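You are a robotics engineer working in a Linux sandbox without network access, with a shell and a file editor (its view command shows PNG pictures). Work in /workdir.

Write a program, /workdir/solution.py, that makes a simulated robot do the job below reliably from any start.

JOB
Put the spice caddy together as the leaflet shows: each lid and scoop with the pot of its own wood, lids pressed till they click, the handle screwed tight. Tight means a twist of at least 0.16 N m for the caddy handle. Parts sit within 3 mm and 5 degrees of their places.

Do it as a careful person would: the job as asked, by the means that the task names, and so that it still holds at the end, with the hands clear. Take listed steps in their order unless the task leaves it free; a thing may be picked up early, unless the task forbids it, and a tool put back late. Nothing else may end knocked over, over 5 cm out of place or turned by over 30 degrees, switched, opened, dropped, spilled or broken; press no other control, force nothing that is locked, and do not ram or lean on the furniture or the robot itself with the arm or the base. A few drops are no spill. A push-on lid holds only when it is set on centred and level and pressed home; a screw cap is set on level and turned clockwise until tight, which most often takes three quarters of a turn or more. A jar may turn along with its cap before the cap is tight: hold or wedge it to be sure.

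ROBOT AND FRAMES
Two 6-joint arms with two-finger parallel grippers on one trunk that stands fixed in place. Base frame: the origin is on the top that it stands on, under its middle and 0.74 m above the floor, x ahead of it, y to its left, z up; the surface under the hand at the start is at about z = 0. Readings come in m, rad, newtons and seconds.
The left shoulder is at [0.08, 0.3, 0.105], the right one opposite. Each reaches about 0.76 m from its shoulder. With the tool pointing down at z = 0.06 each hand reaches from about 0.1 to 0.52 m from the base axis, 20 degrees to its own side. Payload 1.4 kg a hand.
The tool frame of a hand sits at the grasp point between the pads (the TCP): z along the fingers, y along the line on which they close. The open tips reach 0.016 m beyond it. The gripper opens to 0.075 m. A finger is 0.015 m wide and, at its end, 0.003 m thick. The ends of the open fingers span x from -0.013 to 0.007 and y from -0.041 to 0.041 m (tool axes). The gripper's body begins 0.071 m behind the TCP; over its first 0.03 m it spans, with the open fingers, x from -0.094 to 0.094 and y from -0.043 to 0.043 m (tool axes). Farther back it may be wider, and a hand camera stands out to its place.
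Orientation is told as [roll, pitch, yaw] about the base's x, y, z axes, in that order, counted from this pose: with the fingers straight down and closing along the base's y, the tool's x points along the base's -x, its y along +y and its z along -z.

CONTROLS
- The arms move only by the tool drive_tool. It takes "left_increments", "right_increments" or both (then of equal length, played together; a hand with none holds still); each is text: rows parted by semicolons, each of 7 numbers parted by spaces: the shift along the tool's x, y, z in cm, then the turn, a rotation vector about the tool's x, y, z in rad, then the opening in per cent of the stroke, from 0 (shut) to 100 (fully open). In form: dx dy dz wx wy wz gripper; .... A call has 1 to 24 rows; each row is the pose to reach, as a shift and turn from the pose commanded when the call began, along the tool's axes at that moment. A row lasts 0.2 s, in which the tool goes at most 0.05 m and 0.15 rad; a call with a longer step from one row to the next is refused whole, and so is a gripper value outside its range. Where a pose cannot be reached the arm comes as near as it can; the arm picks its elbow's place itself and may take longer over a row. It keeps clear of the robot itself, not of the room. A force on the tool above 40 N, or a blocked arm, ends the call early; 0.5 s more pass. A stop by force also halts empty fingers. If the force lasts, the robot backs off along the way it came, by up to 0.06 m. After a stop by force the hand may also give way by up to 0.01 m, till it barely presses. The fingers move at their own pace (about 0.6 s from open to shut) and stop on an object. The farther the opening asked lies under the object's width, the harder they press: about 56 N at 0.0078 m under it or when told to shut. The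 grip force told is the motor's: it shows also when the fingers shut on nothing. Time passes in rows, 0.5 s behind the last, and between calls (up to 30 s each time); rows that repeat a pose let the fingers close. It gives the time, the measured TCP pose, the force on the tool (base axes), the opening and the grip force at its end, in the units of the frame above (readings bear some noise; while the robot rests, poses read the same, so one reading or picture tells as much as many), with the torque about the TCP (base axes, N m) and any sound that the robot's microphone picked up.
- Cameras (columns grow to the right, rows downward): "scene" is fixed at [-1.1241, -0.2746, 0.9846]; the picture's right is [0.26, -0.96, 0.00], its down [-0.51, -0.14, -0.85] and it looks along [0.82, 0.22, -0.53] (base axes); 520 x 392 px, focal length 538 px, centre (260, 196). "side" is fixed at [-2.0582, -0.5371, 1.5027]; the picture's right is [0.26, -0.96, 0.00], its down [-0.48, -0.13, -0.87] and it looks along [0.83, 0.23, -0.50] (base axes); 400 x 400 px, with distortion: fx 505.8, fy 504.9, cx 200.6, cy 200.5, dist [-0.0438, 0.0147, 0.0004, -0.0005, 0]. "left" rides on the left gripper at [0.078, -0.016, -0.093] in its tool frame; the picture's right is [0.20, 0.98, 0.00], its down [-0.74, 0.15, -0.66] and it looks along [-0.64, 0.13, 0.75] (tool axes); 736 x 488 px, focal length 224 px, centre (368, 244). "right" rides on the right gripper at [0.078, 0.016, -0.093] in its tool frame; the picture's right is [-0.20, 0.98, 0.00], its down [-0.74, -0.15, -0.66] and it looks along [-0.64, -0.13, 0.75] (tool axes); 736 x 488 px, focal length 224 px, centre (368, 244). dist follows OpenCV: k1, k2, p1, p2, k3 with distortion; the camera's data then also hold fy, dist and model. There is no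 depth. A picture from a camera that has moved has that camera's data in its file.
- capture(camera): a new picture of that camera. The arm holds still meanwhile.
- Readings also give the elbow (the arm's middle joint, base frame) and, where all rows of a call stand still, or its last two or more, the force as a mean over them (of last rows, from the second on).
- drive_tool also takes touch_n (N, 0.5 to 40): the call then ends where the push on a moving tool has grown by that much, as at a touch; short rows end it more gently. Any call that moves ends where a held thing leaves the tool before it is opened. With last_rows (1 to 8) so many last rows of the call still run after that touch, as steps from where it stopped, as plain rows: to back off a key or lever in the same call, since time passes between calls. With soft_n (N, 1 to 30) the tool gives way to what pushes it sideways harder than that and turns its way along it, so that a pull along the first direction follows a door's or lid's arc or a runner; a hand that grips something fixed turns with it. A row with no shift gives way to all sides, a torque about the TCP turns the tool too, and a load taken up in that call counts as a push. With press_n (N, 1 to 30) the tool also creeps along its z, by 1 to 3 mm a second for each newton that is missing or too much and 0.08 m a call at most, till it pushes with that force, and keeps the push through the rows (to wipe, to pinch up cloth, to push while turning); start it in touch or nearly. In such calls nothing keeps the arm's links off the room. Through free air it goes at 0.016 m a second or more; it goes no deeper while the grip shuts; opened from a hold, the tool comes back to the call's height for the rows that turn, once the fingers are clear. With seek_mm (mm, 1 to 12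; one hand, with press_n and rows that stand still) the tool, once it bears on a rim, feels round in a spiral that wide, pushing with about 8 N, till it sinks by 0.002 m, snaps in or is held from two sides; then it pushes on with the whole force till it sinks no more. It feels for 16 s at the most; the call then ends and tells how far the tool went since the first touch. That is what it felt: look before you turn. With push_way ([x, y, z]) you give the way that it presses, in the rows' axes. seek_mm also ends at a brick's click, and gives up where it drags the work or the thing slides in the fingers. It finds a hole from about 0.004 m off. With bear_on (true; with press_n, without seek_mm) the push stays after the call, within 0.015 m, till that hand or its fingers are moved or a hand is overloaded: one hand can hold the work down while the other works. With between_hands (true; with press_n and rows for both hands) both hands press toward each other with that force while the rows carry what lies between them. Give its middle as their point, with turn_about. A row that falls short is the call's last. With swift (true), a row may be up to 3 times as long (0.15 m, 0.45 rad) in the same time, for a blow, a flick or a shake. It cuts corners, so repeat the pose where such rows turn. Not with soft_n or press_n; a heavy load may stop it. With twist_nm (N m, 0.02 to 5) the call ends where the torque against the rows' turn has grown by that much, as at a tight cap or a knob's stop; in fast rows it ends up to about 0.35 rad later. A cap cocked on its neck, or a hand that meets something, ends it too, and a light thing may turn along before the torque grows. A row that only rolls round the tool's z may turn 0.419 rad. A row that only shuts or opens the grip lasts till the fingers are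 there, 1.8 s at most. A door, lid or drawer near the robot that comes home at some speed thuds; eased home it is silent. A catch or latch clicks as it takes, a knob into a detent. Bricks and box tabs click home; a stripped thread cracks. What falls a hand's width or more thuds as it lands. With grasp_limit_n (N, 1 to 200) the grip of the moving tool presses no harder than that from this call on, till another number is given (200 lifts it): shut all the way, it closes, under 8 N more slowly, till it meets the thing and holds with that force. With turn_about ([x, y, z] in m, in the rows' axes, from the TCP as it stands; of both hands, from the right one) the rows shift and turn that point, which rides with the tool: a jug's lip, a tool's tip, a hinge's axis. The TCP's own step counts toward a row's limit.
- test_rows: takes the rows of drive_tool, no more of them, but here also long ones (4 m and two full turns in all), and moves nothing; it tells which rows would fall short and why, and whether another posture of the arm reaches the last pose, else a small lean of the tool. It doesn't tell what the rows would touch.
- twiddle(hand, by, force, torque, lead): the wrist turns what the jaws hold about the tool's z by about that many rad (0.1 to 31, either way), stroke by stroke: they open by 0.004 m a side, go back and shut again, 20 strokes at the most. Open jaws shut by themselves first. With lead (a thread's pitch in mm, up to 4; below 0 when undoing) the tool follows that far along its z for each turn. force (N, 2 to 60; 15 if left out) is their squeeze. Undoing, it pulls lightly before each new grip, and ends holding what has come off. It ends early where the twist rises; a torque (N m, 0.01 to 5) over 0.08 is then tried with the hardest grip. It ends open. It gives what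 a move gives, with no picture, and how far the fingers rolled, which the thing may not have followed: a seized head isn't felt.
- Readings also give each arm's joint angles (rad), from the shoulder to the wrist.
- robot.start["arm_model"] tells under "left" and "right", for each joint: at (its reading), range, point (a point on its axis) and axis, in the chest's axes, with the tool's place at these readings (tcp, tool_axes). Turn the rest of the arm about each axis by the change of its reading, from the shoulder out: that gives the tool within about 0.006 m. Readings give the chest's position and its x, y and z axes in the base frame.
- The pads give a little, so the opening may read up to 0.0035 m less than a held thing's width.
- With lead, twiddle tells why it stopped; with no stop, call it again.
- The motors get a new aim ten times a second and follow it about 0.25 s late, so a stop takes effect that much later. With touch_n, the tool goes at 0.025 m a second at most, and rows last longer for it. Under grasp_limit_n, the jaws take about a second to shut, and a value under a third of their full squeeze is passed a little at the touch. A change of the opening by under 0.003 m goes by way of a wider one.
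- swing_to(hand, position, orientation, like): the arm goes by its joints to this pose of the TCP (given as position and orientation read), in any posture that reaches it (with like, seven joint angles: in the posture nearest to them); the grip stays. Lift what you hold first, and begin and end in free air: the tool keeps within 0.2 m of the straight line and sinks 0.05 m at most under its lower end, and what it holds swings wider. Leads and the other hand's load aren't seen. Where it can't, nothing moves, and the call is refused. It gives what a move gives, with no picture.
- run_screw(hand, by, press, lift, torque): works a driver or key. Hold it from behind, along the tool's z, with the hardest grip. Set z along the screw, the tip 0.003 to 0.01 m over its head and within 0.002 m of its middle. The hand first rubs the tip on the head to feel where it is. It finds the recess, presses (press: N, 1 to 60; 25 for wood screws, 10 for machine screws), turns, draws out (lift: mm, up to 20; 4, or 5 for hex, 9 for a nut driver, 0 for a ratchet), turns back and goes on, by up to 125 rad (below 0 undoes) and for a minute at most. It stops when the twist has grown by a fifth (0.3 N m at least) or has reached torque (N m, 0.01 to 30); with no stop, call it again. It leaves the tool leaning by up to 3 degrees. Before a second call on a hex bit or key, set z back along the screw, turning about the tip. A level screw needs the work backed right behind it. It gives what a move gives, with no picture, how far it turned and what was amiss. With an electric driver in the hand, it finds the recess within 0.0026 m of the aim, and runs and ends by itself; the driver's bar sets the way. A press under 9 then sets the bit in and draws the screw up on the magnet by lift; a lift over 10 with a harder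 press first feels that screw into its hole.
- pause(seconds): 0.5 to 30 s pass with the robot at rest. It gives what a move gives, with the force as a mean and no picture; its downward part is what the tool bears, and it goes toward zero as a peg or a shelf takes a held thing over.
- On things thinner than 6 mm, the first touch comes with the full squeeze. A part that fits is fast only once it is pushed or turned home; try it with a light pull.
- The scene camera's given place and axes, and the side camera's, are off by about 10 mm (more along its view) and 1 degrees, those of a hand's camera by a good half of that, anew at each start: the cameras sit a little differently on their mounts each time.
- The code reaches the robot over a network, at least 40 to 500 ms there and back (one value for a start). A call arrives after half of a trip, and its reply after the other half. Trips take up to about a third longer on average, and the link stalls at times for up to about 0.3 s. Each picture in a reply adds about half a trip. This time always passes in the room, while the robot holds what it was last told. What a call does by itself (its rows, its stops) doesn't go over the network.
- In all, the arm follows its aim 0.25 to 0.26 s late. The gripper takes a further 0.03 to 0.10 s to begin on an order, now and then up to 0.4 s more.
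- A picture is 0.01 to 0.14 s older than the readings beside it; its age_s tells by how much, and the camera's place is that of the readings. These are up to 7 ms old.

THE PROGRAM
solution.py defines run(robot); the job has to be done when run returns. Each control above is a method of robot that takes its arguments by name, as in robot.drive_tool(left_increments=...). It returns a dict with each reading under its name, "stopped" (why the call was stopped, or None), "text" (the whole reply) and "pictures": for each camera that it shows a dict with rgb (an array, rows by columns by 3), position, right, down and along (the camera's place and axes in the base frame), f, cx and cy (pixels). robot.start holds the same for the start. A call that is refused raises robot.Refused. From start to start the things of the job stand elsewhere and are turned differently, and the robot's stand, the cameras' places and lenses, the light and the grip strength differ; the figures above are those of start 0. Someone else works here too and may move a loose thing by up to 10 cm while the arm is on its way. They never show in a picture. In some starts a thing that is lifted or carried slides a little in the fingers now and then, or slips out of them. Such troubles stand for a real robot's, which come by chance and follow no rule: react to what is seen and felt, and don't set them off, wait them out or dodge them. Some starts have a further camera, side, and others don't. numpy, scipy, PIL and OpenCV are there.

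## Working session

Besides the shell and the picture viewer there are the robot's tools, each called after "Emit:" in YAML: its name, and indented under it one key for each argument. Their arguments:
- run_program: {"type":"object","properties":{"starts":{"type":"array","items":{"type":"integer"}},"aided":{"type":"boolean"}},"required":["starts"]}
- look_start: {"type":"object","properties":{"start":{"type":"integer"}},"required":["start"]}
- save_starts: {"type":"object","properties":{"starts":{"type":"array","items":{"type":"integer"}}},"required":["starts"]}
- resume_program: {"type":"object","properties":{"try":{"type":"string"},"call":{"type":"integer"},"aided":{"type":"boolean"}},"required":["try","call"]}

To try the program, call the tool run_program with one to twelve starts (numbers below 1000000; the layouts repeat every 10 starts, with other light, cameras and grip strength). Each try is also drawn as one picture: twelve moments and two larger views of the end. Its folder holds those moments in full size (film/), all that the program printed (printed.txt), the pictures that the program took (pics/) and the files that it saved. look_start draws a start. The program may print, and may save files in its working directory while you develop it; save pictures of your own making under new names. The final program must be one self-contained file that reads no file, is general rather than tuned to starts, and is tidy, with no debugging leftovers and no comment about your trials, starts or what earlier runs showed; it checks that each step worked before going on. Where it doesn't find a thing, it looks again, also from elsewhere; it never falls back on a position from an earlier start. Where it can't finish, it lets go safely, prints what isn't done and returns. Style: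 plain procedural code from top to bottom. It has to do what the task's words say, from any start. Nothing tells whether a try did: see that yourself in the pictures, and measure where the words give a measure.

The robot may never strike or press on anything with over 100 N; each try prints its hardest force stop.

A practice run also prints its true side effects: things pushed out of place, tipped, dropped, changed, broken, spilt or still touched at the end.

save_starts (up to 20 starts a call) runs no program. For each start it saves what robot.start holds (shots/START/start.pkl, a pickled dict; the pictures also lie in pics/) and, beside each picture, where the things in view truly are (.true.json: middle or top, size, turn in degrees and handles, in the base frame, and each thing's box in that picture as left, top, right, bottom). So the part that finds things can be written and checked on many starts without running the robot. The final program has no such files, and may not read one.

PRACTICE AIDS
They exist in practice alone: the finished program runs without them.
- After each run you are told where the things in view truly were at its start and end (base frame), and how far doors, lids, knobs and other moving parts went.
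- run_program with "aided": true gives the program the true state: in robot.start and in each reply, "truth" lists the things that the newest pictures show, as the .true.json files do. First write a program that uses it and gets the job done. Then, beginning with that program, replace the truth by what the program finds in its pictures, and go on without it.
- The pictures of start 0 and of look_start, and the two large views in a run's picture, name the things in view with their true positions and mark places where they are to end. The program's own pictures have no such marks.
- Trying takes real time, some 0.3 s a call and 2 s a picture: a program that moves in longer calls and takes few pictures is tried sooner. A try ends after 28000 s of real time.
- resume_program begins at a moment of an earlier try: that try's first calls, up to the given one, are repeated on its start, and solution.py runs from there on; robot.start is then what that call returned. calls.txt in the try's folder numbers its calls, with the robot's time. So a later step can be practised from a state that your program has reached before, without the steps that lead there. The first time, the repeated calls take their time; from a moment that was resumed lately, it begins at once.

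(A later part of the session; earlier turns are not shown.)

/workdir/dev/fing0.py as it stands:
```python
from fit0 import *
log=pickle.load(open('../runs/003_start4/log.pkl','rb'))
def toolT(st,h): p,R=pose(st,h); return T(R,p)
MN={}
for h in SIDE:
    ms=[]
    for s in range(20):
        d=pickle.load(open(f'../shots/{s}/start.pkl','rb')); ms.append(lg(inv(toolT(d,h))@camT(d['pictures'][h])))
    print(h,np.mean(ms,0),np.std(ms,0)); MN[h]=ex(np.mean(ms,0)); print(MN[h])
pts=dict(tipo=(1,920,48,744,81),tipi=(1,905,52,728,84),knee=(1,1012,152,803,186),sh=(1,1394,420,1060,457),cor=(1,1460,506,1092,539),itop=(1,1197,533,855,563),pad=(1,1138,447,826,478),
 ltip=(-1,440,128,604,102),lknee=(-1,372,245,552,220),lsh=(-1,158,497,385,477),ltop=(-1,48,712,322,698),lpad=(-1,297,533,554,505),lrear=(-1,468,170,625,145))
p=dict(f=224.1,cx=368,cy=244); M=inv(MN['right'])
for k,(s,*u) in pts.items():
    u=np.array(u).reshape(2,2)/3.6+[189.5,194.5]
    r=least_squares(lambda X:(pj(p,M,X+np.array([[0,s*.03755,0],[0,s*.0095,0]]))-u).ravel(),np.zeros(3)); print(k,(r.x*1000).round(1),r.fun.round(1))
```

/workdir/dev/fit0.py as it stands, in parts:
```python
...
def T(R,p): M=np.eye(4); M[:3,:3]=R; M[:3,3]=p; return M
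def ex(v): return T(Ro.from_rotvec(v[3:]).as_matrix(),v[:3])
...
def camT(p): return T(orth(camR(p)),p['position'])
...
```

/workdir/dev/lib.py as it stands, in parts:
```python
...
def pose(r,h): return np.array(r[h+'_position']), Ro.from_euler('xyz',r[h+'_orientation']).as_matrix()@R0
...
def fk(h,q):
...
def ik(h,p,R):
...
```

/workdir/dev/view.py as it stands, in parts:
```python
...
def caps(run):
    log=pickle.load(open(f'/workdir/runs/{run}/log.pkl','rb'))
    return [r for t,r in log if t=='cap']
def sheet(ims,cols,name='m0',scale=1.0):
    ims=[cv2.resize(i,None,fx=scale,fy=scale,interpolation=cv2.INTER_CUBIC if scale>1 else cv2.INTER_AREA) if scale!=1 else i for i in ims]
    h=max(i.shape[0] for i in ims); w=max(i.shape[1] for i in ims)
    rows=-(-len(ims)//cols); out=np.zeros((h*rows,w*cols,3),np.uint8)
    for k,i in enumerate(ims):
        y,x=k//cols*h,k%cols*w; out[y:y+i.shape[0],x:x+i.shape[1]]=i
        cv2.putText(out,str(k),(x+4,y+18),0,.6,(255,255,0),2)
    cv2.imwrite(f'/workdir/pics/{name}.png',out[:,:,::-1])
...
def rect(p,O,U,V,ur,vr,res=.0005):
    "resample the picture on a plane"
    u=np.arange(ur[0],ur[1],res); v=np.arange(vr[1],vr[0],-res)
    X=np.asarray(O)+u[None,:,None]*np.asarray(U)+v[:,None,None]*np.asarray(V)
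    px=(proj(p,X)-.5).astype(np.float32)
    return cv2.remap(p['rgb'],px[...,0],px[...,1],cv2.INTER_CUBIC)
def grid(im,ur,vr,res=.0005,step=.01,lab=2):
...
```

```bash
cd /workdir/dev; cat > meas0.py <<'EOF'
from fit0 import *
from cal0 import mount as mountL
import fing0
c=caps('005_start4')
dq=np.radians([-0.538,0.0785,0.4302,-0.5435,-2.1711,-3.1201]); mv=np.r_[np.array([-2.7377,4.7154,-7.7861])/1000,np.radians([-0.3222,-0.0492,0.3212])]
def cam(r):
    q=ik('left',*pose(r['state'],'left')); p,R,_=fk('left',q+dq); return T(R,p)@mountL@ex(mv)
def side(r,C,ctr,ur,vr,res):
    p=dict(r['pictures'][r['cam']]); p.update(position=C[:3,3],right=C[:3,0],down=C[:3,1],along=C[:3,2])
    d=np.r_[ctr[:2]-C[:2,3],0]; d/=np.linalg.norm(d); p['rgb']=(255*(p['rgb']/255.)**.7).astype(np.uint8)
    print('cam height',C[2,3],'dist',np.linalg.norm(ctr[:2]-C[:2,3]))
    return grid(rect(p,np.r_[ctr[:2],0],[d[1],-d[0],0],[0,0,1],ur,vr,res),ur,vr,res,.005,2)
a=side(c[20],cam(c[20]),np.array([.254,.432]),(-.03,.03),(-.015,.125),.00012)
b=side(c[20],cam(c[20]),np.array([.379,.466]),(-.04,.04),(-.015,.125),.00012)
sheet([a,b],2)
EOF
python3 meas0.py | tail -2
```

```text
cam height 0.09808203517425627 dist 0.1630746098414576
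cam height 0.09808203517425627 dist 0.19367474014164196
```

View /workdir/pics/m0.png

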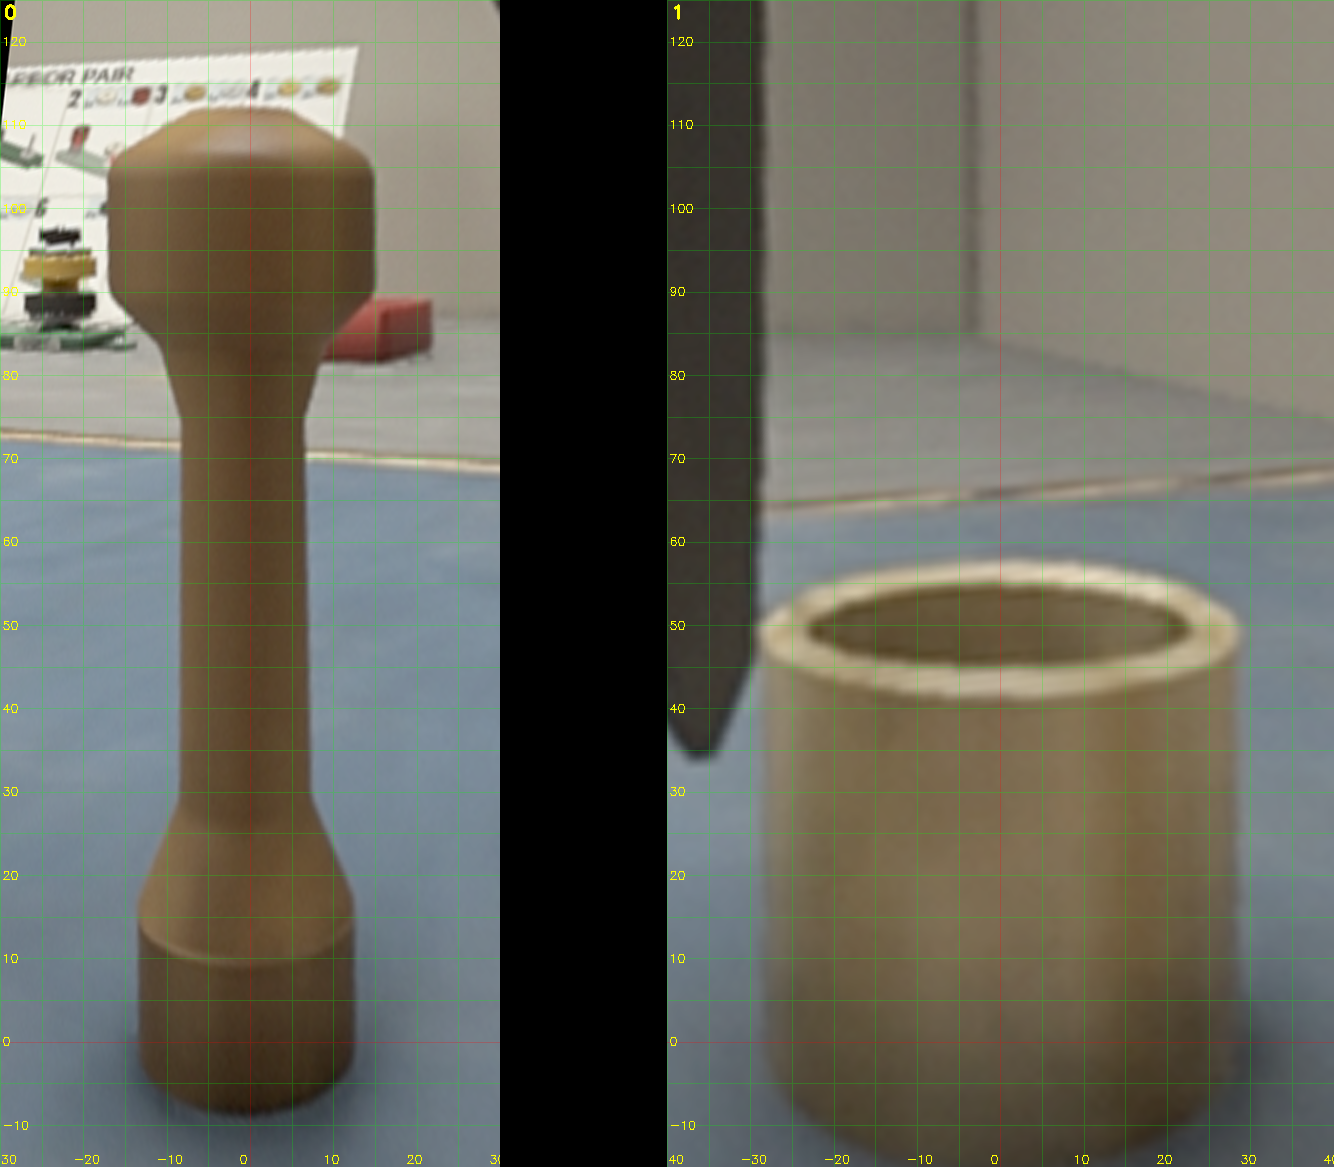

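```bash
mkdir -p /workdir/src; cd /workdir/src; cat > 10_frames.py <<'EOF'
import cv2
import numpy as np
from scipy.optimize import least_squares
from scipy.spatial import ConvexHull
from scipy.spatial.transform import Rotation

MM = 0.001
DEG = np.pi / 180
UP = np.array([0.0, 0.0, 1.0])
inv = np.linalg.inv
norm = np.linalg.norm


# ---------------------------------------------------------------- poses as 4 x 4 matrices

def shift(x=0.0, y=0.0, z=0.0):
    pose = np.tile(np.eye(4), np.broadcast(x, y, z).shape + (1, 1))
    pose[..., 0, 3], pose[..., 1, 3], pose[..., 2, 3] = x, y, z
    return pose


def turn(axis, angle):
    """The turn about "x", "y" or "z"; an array of angles gives an array of poses."""
    i, j = {"x": (1, 2), "y": (2, 0), "z": (0, 1)}[axis]
    pose = np.tile(np.eye(4), np.shape(angle) + (1, 1))
    pose[..., i, i] = pose[..., j, j] = np.cos(angle)
    pose[..., j, i], pose[..., i, j] = np.sin(angle), -np.sin(angle)
    return pose


def to_pose(vector):
    """The pose of a shift and a rotation vector."""
    pose = shift(*vector[:3])
    pose[:3, :3] = cv2.Rodrigues(np.array(vector[3:], float))[0]
    return pose


def to_vector(pose):
    return np.r_[pose[:3, 3], Rotation.from_matrix(pose[:3, :3]).as_rotvec()]


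def apply(pose, points):
    return np.asarray(points) @ pose[:3, :3].T + pose[:3, 3]


def unit(vectors):
    return vectors / np.maximum(norm(vectors, axis=-1, keepdims=True), 1e-12)


def dot(a, b):
    return np.sum(a * b, axis=-1)


def yaw_of(pose):
    return np.arctan2(pose[1, 0], pose[0, 0])


def tilt_of(pose):
    return np.arccos(np.clip(pose[2, 2], -1, 1))


def subdivide(line, step):
    """The corners of a line with points put in between, at most step apart."""
    line = np.array(line, float)
    pieces = [np.linspace(a, b, max(1, int(np.ceil(norm(b - a) / step))), endpoint=False)
              for a, b in zip(line, line[1:])]
    return np.vstack(pieces + [line[-1:]])
EOF
cat > 20_shapes.py <<'EOF'


# ---------------------------------------------------------------- the shapes of things
# A shape has edges to fit to pictures, convex pieces that hide what lies behind them, and
# blocks (x, y, z, half length, half width, rounding, half height) to keep clear of.

def edge_set(start, end, face, other, always=False):
    """Edges between two faces. Those marked always show as a step from a lit face to a shaded one."""
    count = len(start)
    return {"at": (start + end) / 2, "along": end - start, "face": np.broadcast_to(face, (count, 3)),
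            "other": np.broadcast_to(other, (count, 3)), "always": np.full(count, always)}


def skin_edges(rings):
    """The convex edges of a skin laid over a stack of closed rings."""
    ahead = np.roll(rings, -1, axis=1)
    normal = unit(np.cross(ahead[1:] - rings[:-1], rings[1:] - ahead[:-1]))
    middle = (rings[1:] + rings[:-1] + ahead[1:] + ahead[:-1]) / 4
    sets = []
    for group in ((rings[1:-1], ahead[1:-1], normal[:-1], normal[1:], middle[1:]),
                  (rings[:-1], rings[1:], np.roll(normal, 1, axis=1), normal, middle)):
        start, end, face, other, beyond = (part.reshape(-1, 3) for part in group)
        keep = (dot(face, unit(beyond - start)) < -1e-3) & (norm(end - start, axis=1) > 1e-5)
        sets.append(edge_set(start[keep], end[keep], face[keep], other[keep]))
    return sets


def rim_edges(ring, hollow):
    """The edge of a level face: round a hollow in it or round the face itself, counter-clockwise."""
    ahead = np.roll(ring, -1, axis=0)
    return edge_set(ring, ahead, UP, unit(np.cross(ahead - ring, UP)) * (-1 if hollow else 1), True)


def convex(points):
    hull = ConvexHull(np.reshape(points, (-1, 3)))
    return {"points": hull.points[hull.vertices], "planes": np.unique(hull.equations.round(6), axis=0)}


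def shape(edge_sets, pieces, blocks, **more):
    edges = {key: np.concatenate([edges[key] for edges in edge_sets]) for key in edge_sets[0]}
    return dict(more, edges=edges, pieces=[convex(piece) for piece in pieces], blocks=np.array(blocks, float) * MM)


def circle(radius, z, x=0.0, y=0.0, count=60):
    angle = np.arange(count) * 2 * np.pi / count
    return np.c_[x + radius * np.cos(angle), y + radius * np.sin(angle), np.full(count, z)] * MM


def oblong(half_x, half_y, z, x=0.0, y=0.0, rounding=0.0, step=5.0):
    arc = np.linspace(0, np.pi / 2, 5 if rounding else 1)
    corners = [(x + sx * (half_x - rounding) + rounding * np.cos(a + k * np.pi / 2),
                y + sy * (half_y - rounding) + rounding * np.sin(a + k * np.pi / 2), z)
               for k, (sx, sy) in enumerate([(1, 1), (-1, 1), (-1, -1), (1, -1)]) for a in arc]
    return subdivide(corners + corners[:1], step)[:-1] * MM


def turned_shape(sections, rims=()):
    """A part made on a lathe, from the (radius, height) outlines of its convex sections."""
    outline = [point for section in sections for point in section]
    outline = [(0, outline[0][1])] + [p for p, q in zip(outline, outline[1:] + [None]) if p != q]
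    rings = np.array([circle(r, z) for r, z in subdivide(outline + [(0, outline[-1][1])], 3.0)])
    pieces = [[circle(r, z, count=24) for r, z in section] for section in sections]
    blocks = [(0, 0, (s[0][1] + s[-1][1]) / 2, 0, 0, max(r for r, z in s), (s[-1][1] - s[0][1]) / 2)
              for s in sections]
    return shape(skin_edges(rings) + list(rims), pieces, blocks, round=True)
EOF
cat > 40_fit.py <<'EOF'


# ---------------------------------------------------------------- fitting shapes to a picture

def project(view, points):
    """The pixels of points given in the camera's frame."""
    return points[..., :2] / np.maximum(points[..., 2:], 1e-3) * view["f"] + view["centre"]


def inside_picture(view, pixels, border=4):
    height, width = view["rgb"].shape[:2]
    return ((pixels >= border) & (pixels <= np.array([width, height]) - 1 - border)).all(axis=-1)


def sample(image, pixels):
    pixels = pixels.astype(np.float32)
    return cv2.remap(image, pixels[..., 0], pixels[..., 1], cv2.INTER_CUBIC, borderMode=cv2.BORDER_REPLICATE)


def hidden(points, form, pose, swell):
    """Which points, in the camera's frame, lie behind a shape swollen by so much."""
    start, eye = apply(inv(pose), points), inv(pose)[:3, 3]
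    result = np.zeros(len(points), bool)
    for piece in form["pieces"]:
        normals, offsets = piece["planes"][:, :3], piece["planes"][:, 3] - swell
        here, there = start @ normals.T + offsets, normals @ eye + offsets
        crossing = here / np.where(np.abs(here - there) < 1e-12, 1e-12, here - there)
        enter = np.where(here > 0, np.where(there > 0, 2.0, crossing), 0.0).max(axis=1)
        leave = np.where(there > 0, crossing, 1.0).min(axis=1)
        result |= enter < leave
    return result


def visible_edges(view, form, pose, others):
    """The edges of a shape at a pose in the camera's frame that the camera sees past the others."""
    edges = form["edges"]
    ray = unit(inv(pose)[:3, 3] - edges["at"])
    first, second = dot(edges["face"], ray), dot(edges["other"], ray)
    lit = edges["always"] & (first > 0.15) & ((second < 0) | (second > form.get("grazing", 0.15)))
    index = np.nonzero(lit | ~edges["always"] & ((first > 0) != (second > 0)))[0]
    points = apply(pose, edges["at"][index])
    keep = inside_picture(view, project(view, points)) & (points[:, 2] > 0.02)
    keep[keep] = ~hidden(points[keep], form, pose, -0.5 * MM)
    for other, other_pose, swell in others:
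        keep[keep] = ~hidden(points[keep], other, other_pose, swell)
    index, points = index[keep], points[keep]
    lit, face, other = lit[index], edges["face"][index], edges["other"][index]
    plane = np.cross(edges["along"][index], ray[index])
    plane *= np.sign(dot(plane, np.where(lit[:, None], other, face + other)))[:, None]
    pixels = project(view, points)
    length = norm(project(view, points + edges["along"][index] @ pose[:3, :3].T) - pixels, axis=1)
    return {"index": index, "at": edges["at"][index], "pixels": pixels, "lit": lit,
            "outward": unit((plane @ pose[:3, :3].T)[:, :2]), "weight": np.minimum(length / 3, 1)}


def find_steps(view, edges, reach):
    """For each edge, how far outward the picture's step in colour lies, and how strong it is."""
    offsets = np.arange(-reach - 1.5, reach + 1.6, 0.5)
    across = edges["pixels"][:, None] + offsets[:, None] * edges["outward"][:, None]
    along = (edges["outward"][:, ::-1] * [1, -1])[:, None]
    colours = sum(sample(view["rgb"], across + k * along) for k in (-1, 0, 1)) / 3
    change = unit(colours[:, -2:].sum(axis=1) - colours[:, :2].sum(axis=1))
    change[edges["lit"]] = -unit(np.ones(3))
    slope = dot(colours[:, 2:] - colours[:, :-2], change[:, None])
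    peak = (slope[:, 1:-1] >= slope[:, :-2]) & (slope[:, 1:-1] >= slope[:, 2:])
    near = np.exp(-0.5 * (offsets[2:-2] / reach) ** 2)
    best = np.argmax(slope[:, 1:-1] * peak * near, axis=1)
    rows = np.arange(len(best))
    before, top, after = (slope[rows, best + k] for k in range(3))
    fine = np.clip(0.25 * (before - after) / np.minimum(before - 2 * top + after, -1e-6), -0.25, 0.25)
    return offsets[best + 2] + fine, np.maximum(top, 0) * peak[rows, best]


def fit(view, form, guess, spread, others=(), reaches=(8, 5, 3, 2), start=None):
    """Moves a shape from a guess at its pose in the camera's frame onto the picture's edges.

    spread holds the guess's doubt along and about the shape's axes. Gives the pose, the share of
    its visible edges that the picture bears out, their number and what they tell of the pose.
    """
    pose = guess if start is None else start
    prior = np.diag(1 / np.asarray(spread, float) ** 2)
    for reach in reaches:
        edges = visible_edges(view, form, pose, others)
        if edges["weight"].sum() < 8:
            return {"pose": guess, "support": 0.0, "count": 0.0, "information": np.zeros((6, 6))}
        offset, strength = find_steps(view, edges, reach)
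        found = edges["pixels"] + offset[:, None] * edges["outward"]
        trust = edges["weight"] * np.clip((strength - 3) / 12, 0, 1)
        for _ in range(4):
            points = apply(pose, edges["at"])
            miss = dot(found - project(view, points), edges["outward"])
            pull = np.c_[edges["outward"], -dot(edges["outward"], points[:, :2]) / points[:, 2]]
            pull = (pull * view["f"] / points[:, 2:]) @ pose[:3, :3]
            slopes = np.c_[pull, np.cross(edges["at"], pull)]
            weight = trust / (1 + (miss / (0.25 * reach)) ** 2) / max(1.0, reach / 4) ** 2
            information = slopes.T @ (slopes * weight[:, None])
            drift = to_vector(inv(guess) @ pose)
            pose = pose @ to_pose(np.linalg.solve(information + prior, slopes.T @ (weight * miss) - prior @ drift))
    agreed = edges["weight"] @ ((np.abs(miss) < 0.9) & (strength > 5))
    return {"pose": pose, "support": agreed / edges["weight"].sum(), "count": agreed, "information": information}
EOF
cd ../dev; cat > core.py <<'EOF'
import glob
for _f in sorted(glob.glob('/workdir/src/[0-9]*.py')): exec(compile(open(_f).read(),_f,'exec'))
np.set_printoptions(precision=4,suppress=True,linewidth=170)
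EOF
cat > shapefit.py <<'EOF'
from core import *
from view import caps,sheet,pickle
import lib, fit0
def mkview(r):
    p=r['pictures'][r['cam']]; return dict(rgb=p['rgb'].astype(np.float32),f=p['f'],centre=np.array([p['cx'],p['cy']])-.5,cam=fit0.camT(p))
def tpose(r,name):
    t=[t for t in r['truth'] if t['name']==name]
    if not t: return None
    t=t[0]; return shift(*t['centre'][:2],t['foot_top_z'][0])@turn('z',t['yaw']*DEG)
def overlay(v,form,pose,others=(),s=5,pad=12,im=None):
    e=visible_edges(v,form,pose,others); u=e['pixels']
    x0,y0=np.maximum(u.min(0).astype(int)-pad,0); x1,y1=u.max(0).astype(int)+pad
    im=cv2.resize((255*(v['rgb'][y0:y1,x0:x1]/255).clip(0,1)**.7).astype(np.uint8),None,fx=s,fy=s,interpolation=cv2.INTER_CUBIC)
    for q,l in zip((u-[x0,y0]+.5)*s-.5,e['lit']): cv2.circle(im,(int(q[0]*16),int(q[1]*16)),16,(255,0,255) if l else (0,255,0),-1,cv2.LINE_AA,4)
    return im[::-1,::-1].copy()
def pot(R,g): return turned_shape([[(R-g['cb'],0),(R,g['cb']),(R,50-g['ct']),(R-g['ct'],50)]],[rim_edges(circle(R-g['w'],50),True)])
def lid(R,g): return turned_shape([[(R-g['p0'],0),(R-4.6,g['d0'])],[(R-g['c0'],g['d0']),(R,g['d0']+g['c0']),(R,g['d1']-g['c1']),(R-g['c1'],g['d1'])],[(g['s'],g['d1']),(g['s'],g['k0'])],[(g['s'],g['k0']),(g['k'],g['k1']),(g['k'],g['k2']),(g['kt'],32)]])
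def handle(g): return turned_shape([[(g['f']-.6,0),(g['f'],.6),(g['f'],g['f1']),(g['s0'],g['z0'])],[(g['s0'],g['z0']),(g['s1'],g['z1'])],[(g['s1'],g['z1']),(g['s2'],g['z2'])],[(g['s2'],g['z2']),(16,g['z3']),(16,g['z4']),(g['s5'],g['z5']),(g['s6'],112)]])
def refine(make,g,obs,rounds=3,spread=(.01,.01,.003,.02,.02,1e-4),ps=1.0,fixed=()):
    "obs: [view,pose,arg]; alternates pose fits with a joint linearised solve for the shape"
    keys=[k for k in g if k not in fixed]; g0=dict(g)
    for it in range(rounds):
        A=np.eye(len(keys))/ps**2; b=np.array([(g0[k]-g[k])/ps**2 for k in keys]); forms={}; sup=[]
        for o in obs:
            v,pose,arg=o[:3]; oth=o[3] if len(o)>3 else ()
            if arg not in forms: forms[arg]=[make(arg,g)]+[make(arg,{**g,k:g[k]+.002}) for k in keys]
            F=forms[arg]; r=fit(v,F[0],pose,spread,oth,reaches=(5,3,2,2)); o[1]=pose=r['pose']; sup.append(round(r['support'],2))
            e=visible_edges(v,F[0],pose,oth); off,st=find_steps(v,e,2); w=e['weight']*np.clip((st-3)/12,0,1)/(1+(off/.5)**2)
            def d(X,P): return dot(project(v,apply(P,X))-e['pixels'],e['outward'])
            Jp=np.array([d(e['at'],pose@to_pose(np.eye(6)[i]*1e-5))/1e-5 for i in range(6)]).T
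            Js=[]
            for f in F[1:]:
                if len(f['edges']['at'])==len(F[0]['edges']['at']): Js.append(d(f['edges']['at'][e['index']],pose)/.002)
                else:
                    from scipy.spatial import cKDTree
                    j=cKDTree(f['edges']['at']).query(e['at'])[1]; Js.append(np.clip(d(f['edges']['at'][j],pose)/.002,-3,3))
            Js=np.array(Js).T
            Hp=Jp.T@(Jp*w[:,None])+np.diag(1/np.array(spread)**2); Hs=Js.T@(Jp*w[:,None]); K=Hs@inv(Hp)
            A+=Js.T@(Js*w[:,None])-K@Hs.T; b+=Js.T@(w*off)-K@(Jp.T@(w*off))
        dx=np.linalg.solve(A,b)
        for k,x in zip(keys,dx): g[k]=round(float(g[k]+x),2)
        print(g,np.round(np.mean(sup),3))
    return g
def collect(runs,names,form,minsup=.6,maxd=.3,spread=(.02,.02,.006,.04,.04,1e-4)):
    out=[]
    for run in runs:
        for r in caps(run):
            if r['cam'] not in lib.SIDE: continue
            v=mkview(r)
            for n,arg in names.items():
                P=tpose(r,n)
                if P is None: continue
                M=inv(v['cam'])@P
                if norm(M[:3,3])>maxd or not inside_picture(v,project(v,M[:3,3]),20): continue
                F=form(arg); best=None
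                for dx,dy in [(0,0),(.008,0),(-.008,0),(0,.008),(0,-.008)]:
                    x=fit(v,F,M,spread,reaches=(14,9,5,3,2),start=M@shift(dx,dy))
                    if best is None or x['support']>best['support']: best=x
                if best['support']>minsup and best['count']>25: out.append([v,best['pose'],arg])
    return out
if __name__=='__main__':
    runs=['004_start4','005_start4']; ims=[]
    g=dict(cb=1.,ct=1.,w=4.5); o=collect(runs,{'ash spice pot':28,'cherry spice pot':25.5,'walnut spice pot':23},lambda R:pot(R,g),.7); print(len(o)); refine(pot,g,o)
    o.sort(key=lambda x:norm(x[1][:3,3])); ims+=[overlay(v,pot(a,g),M,s=3) for v,M,a in o[:5]]
    g=dict(p0=6.,d0=7.,c0=.5,d1=13.5,c1=1.5,s=6.2,k0=19.,k=9.,k1=22.,k2=30.,kt=6.); o=collect(runs,{'ash pot lid':28,'cherry pot lid':25.5,'walnut pot lid':23},lambda R:lid(R,g),.6); print(len(o)); refine(lid,g,o,4)
    o.sort(key=lambda x:norm(x[1][:3,3])); ims+=[overlay(v,lid(a,g),M,s=3.5) for v,M,a in o[:10]]
    g=dict(f=13.,f1=16.,s0=7.8,z0=29.,s1=7.4,z1=75.,s2=10.,z2=83.,z3=89.5,z4=104.,s5=14.5,z5=107.,s6=5.); o=collect(runs,{'caddy handle':0},lambda R:handle(g),.6); print(len(o)); refine(lambda a,g:handle(g),g,o)
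    o.sort(key=lambda x:norm(x[1][:3,3])); ims+=[overlay(v,handle(g),M,s=2)[:400] for v,M,a in o[:5]]
    sheet([i[:400,:400] for i in ims],5)
EOF
export OMP_NUM_THREADS=1 OPENBLAS_NUM_THREADS=1; time python3 shapefit.py
```

```text
10
{'cb': 1.35, 'ct': 0.51, 'w': 4.87} 0.809
{'cb': 1.53, 'ct': 0.05, 'w': 5.07} 0.861
{'cb': 1.53, 'ct': -0.09, 'w': 5.11} 0.913
23
{'p0': 5.71, 'd0': 6.91, 'c0': -0.2, 'd1': 12.96, 'c1': 1.38, 's': 6.53, 'k0': 19.09, 'k': 9.09, 'k1': 22.15, 'k2': 29.92, 'kt': 6.22} 0.736
{'p0': 5.37, 'd0': 6.98, 'c0': 0.5, 'd1': 12.77, 'c1': 1.69, 's': 6.64, 'k0': 19.14, 'k': 9.15, 'k1': 21.74, 'k2': 29.67, 'kt': 6.21} 0.781
{'p0': 5.28, 'd0': 7.09, 'c0': -0.17, 'd1': 12.73, 'c1': 1.78, 's': 6.73, 'k0': 18.95, 'k': 9.18, 'k1': 21.95, 'k2': 29.71, 'kt': 6.4} 0.739
{'p0': 5.16, 'd0': 6.97, 'c0': 0.5, 'd1': 12.79, 'c1': 2.02, 's': 6.8, 'k0': 19.09, 'k': 9.22, 'k1': 21.77, 'k2': 29.6, 'kt': 6.52} 0.827
7
{'f': 12.97, 'f1': 16.86, 's0': 7.93, 'z0': 29.52, 's1': 7.41, 'z1': 74.93, 's2': 9.9, 'z2': 83.17, 'z3': 90.02, 'z4': 104.23, 's5': 14.55, 'z5': 106.87, 's6': 5.64} 0.944
{'f': 12.97, 'f1': 17.19, 's0': 7.93, 'z0': 29.61, 's1': 7.42, 'z1': 74.92, 's2': 9.86, 'z2': 83.24, 'z3': 90.18, 'z4': 104.33, 's5': 14.53, 'z5': 106.86, 's6': 5.82} 0.981
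{'f': 12.97, 'f1': 17.27, 's0': 7.93, 'z0': 29.65, 's1': 7.42, 'z1': 74.9, 's2': 9.86, 'z2': 83.28, 'z3': 90.2, 'z4': 104.31, 's5': 14.46, 'z5': 106.9, 's6': 5.84} 0.983
real	0m26.805s
user	0m10.058s
sys	0m14.524s
```

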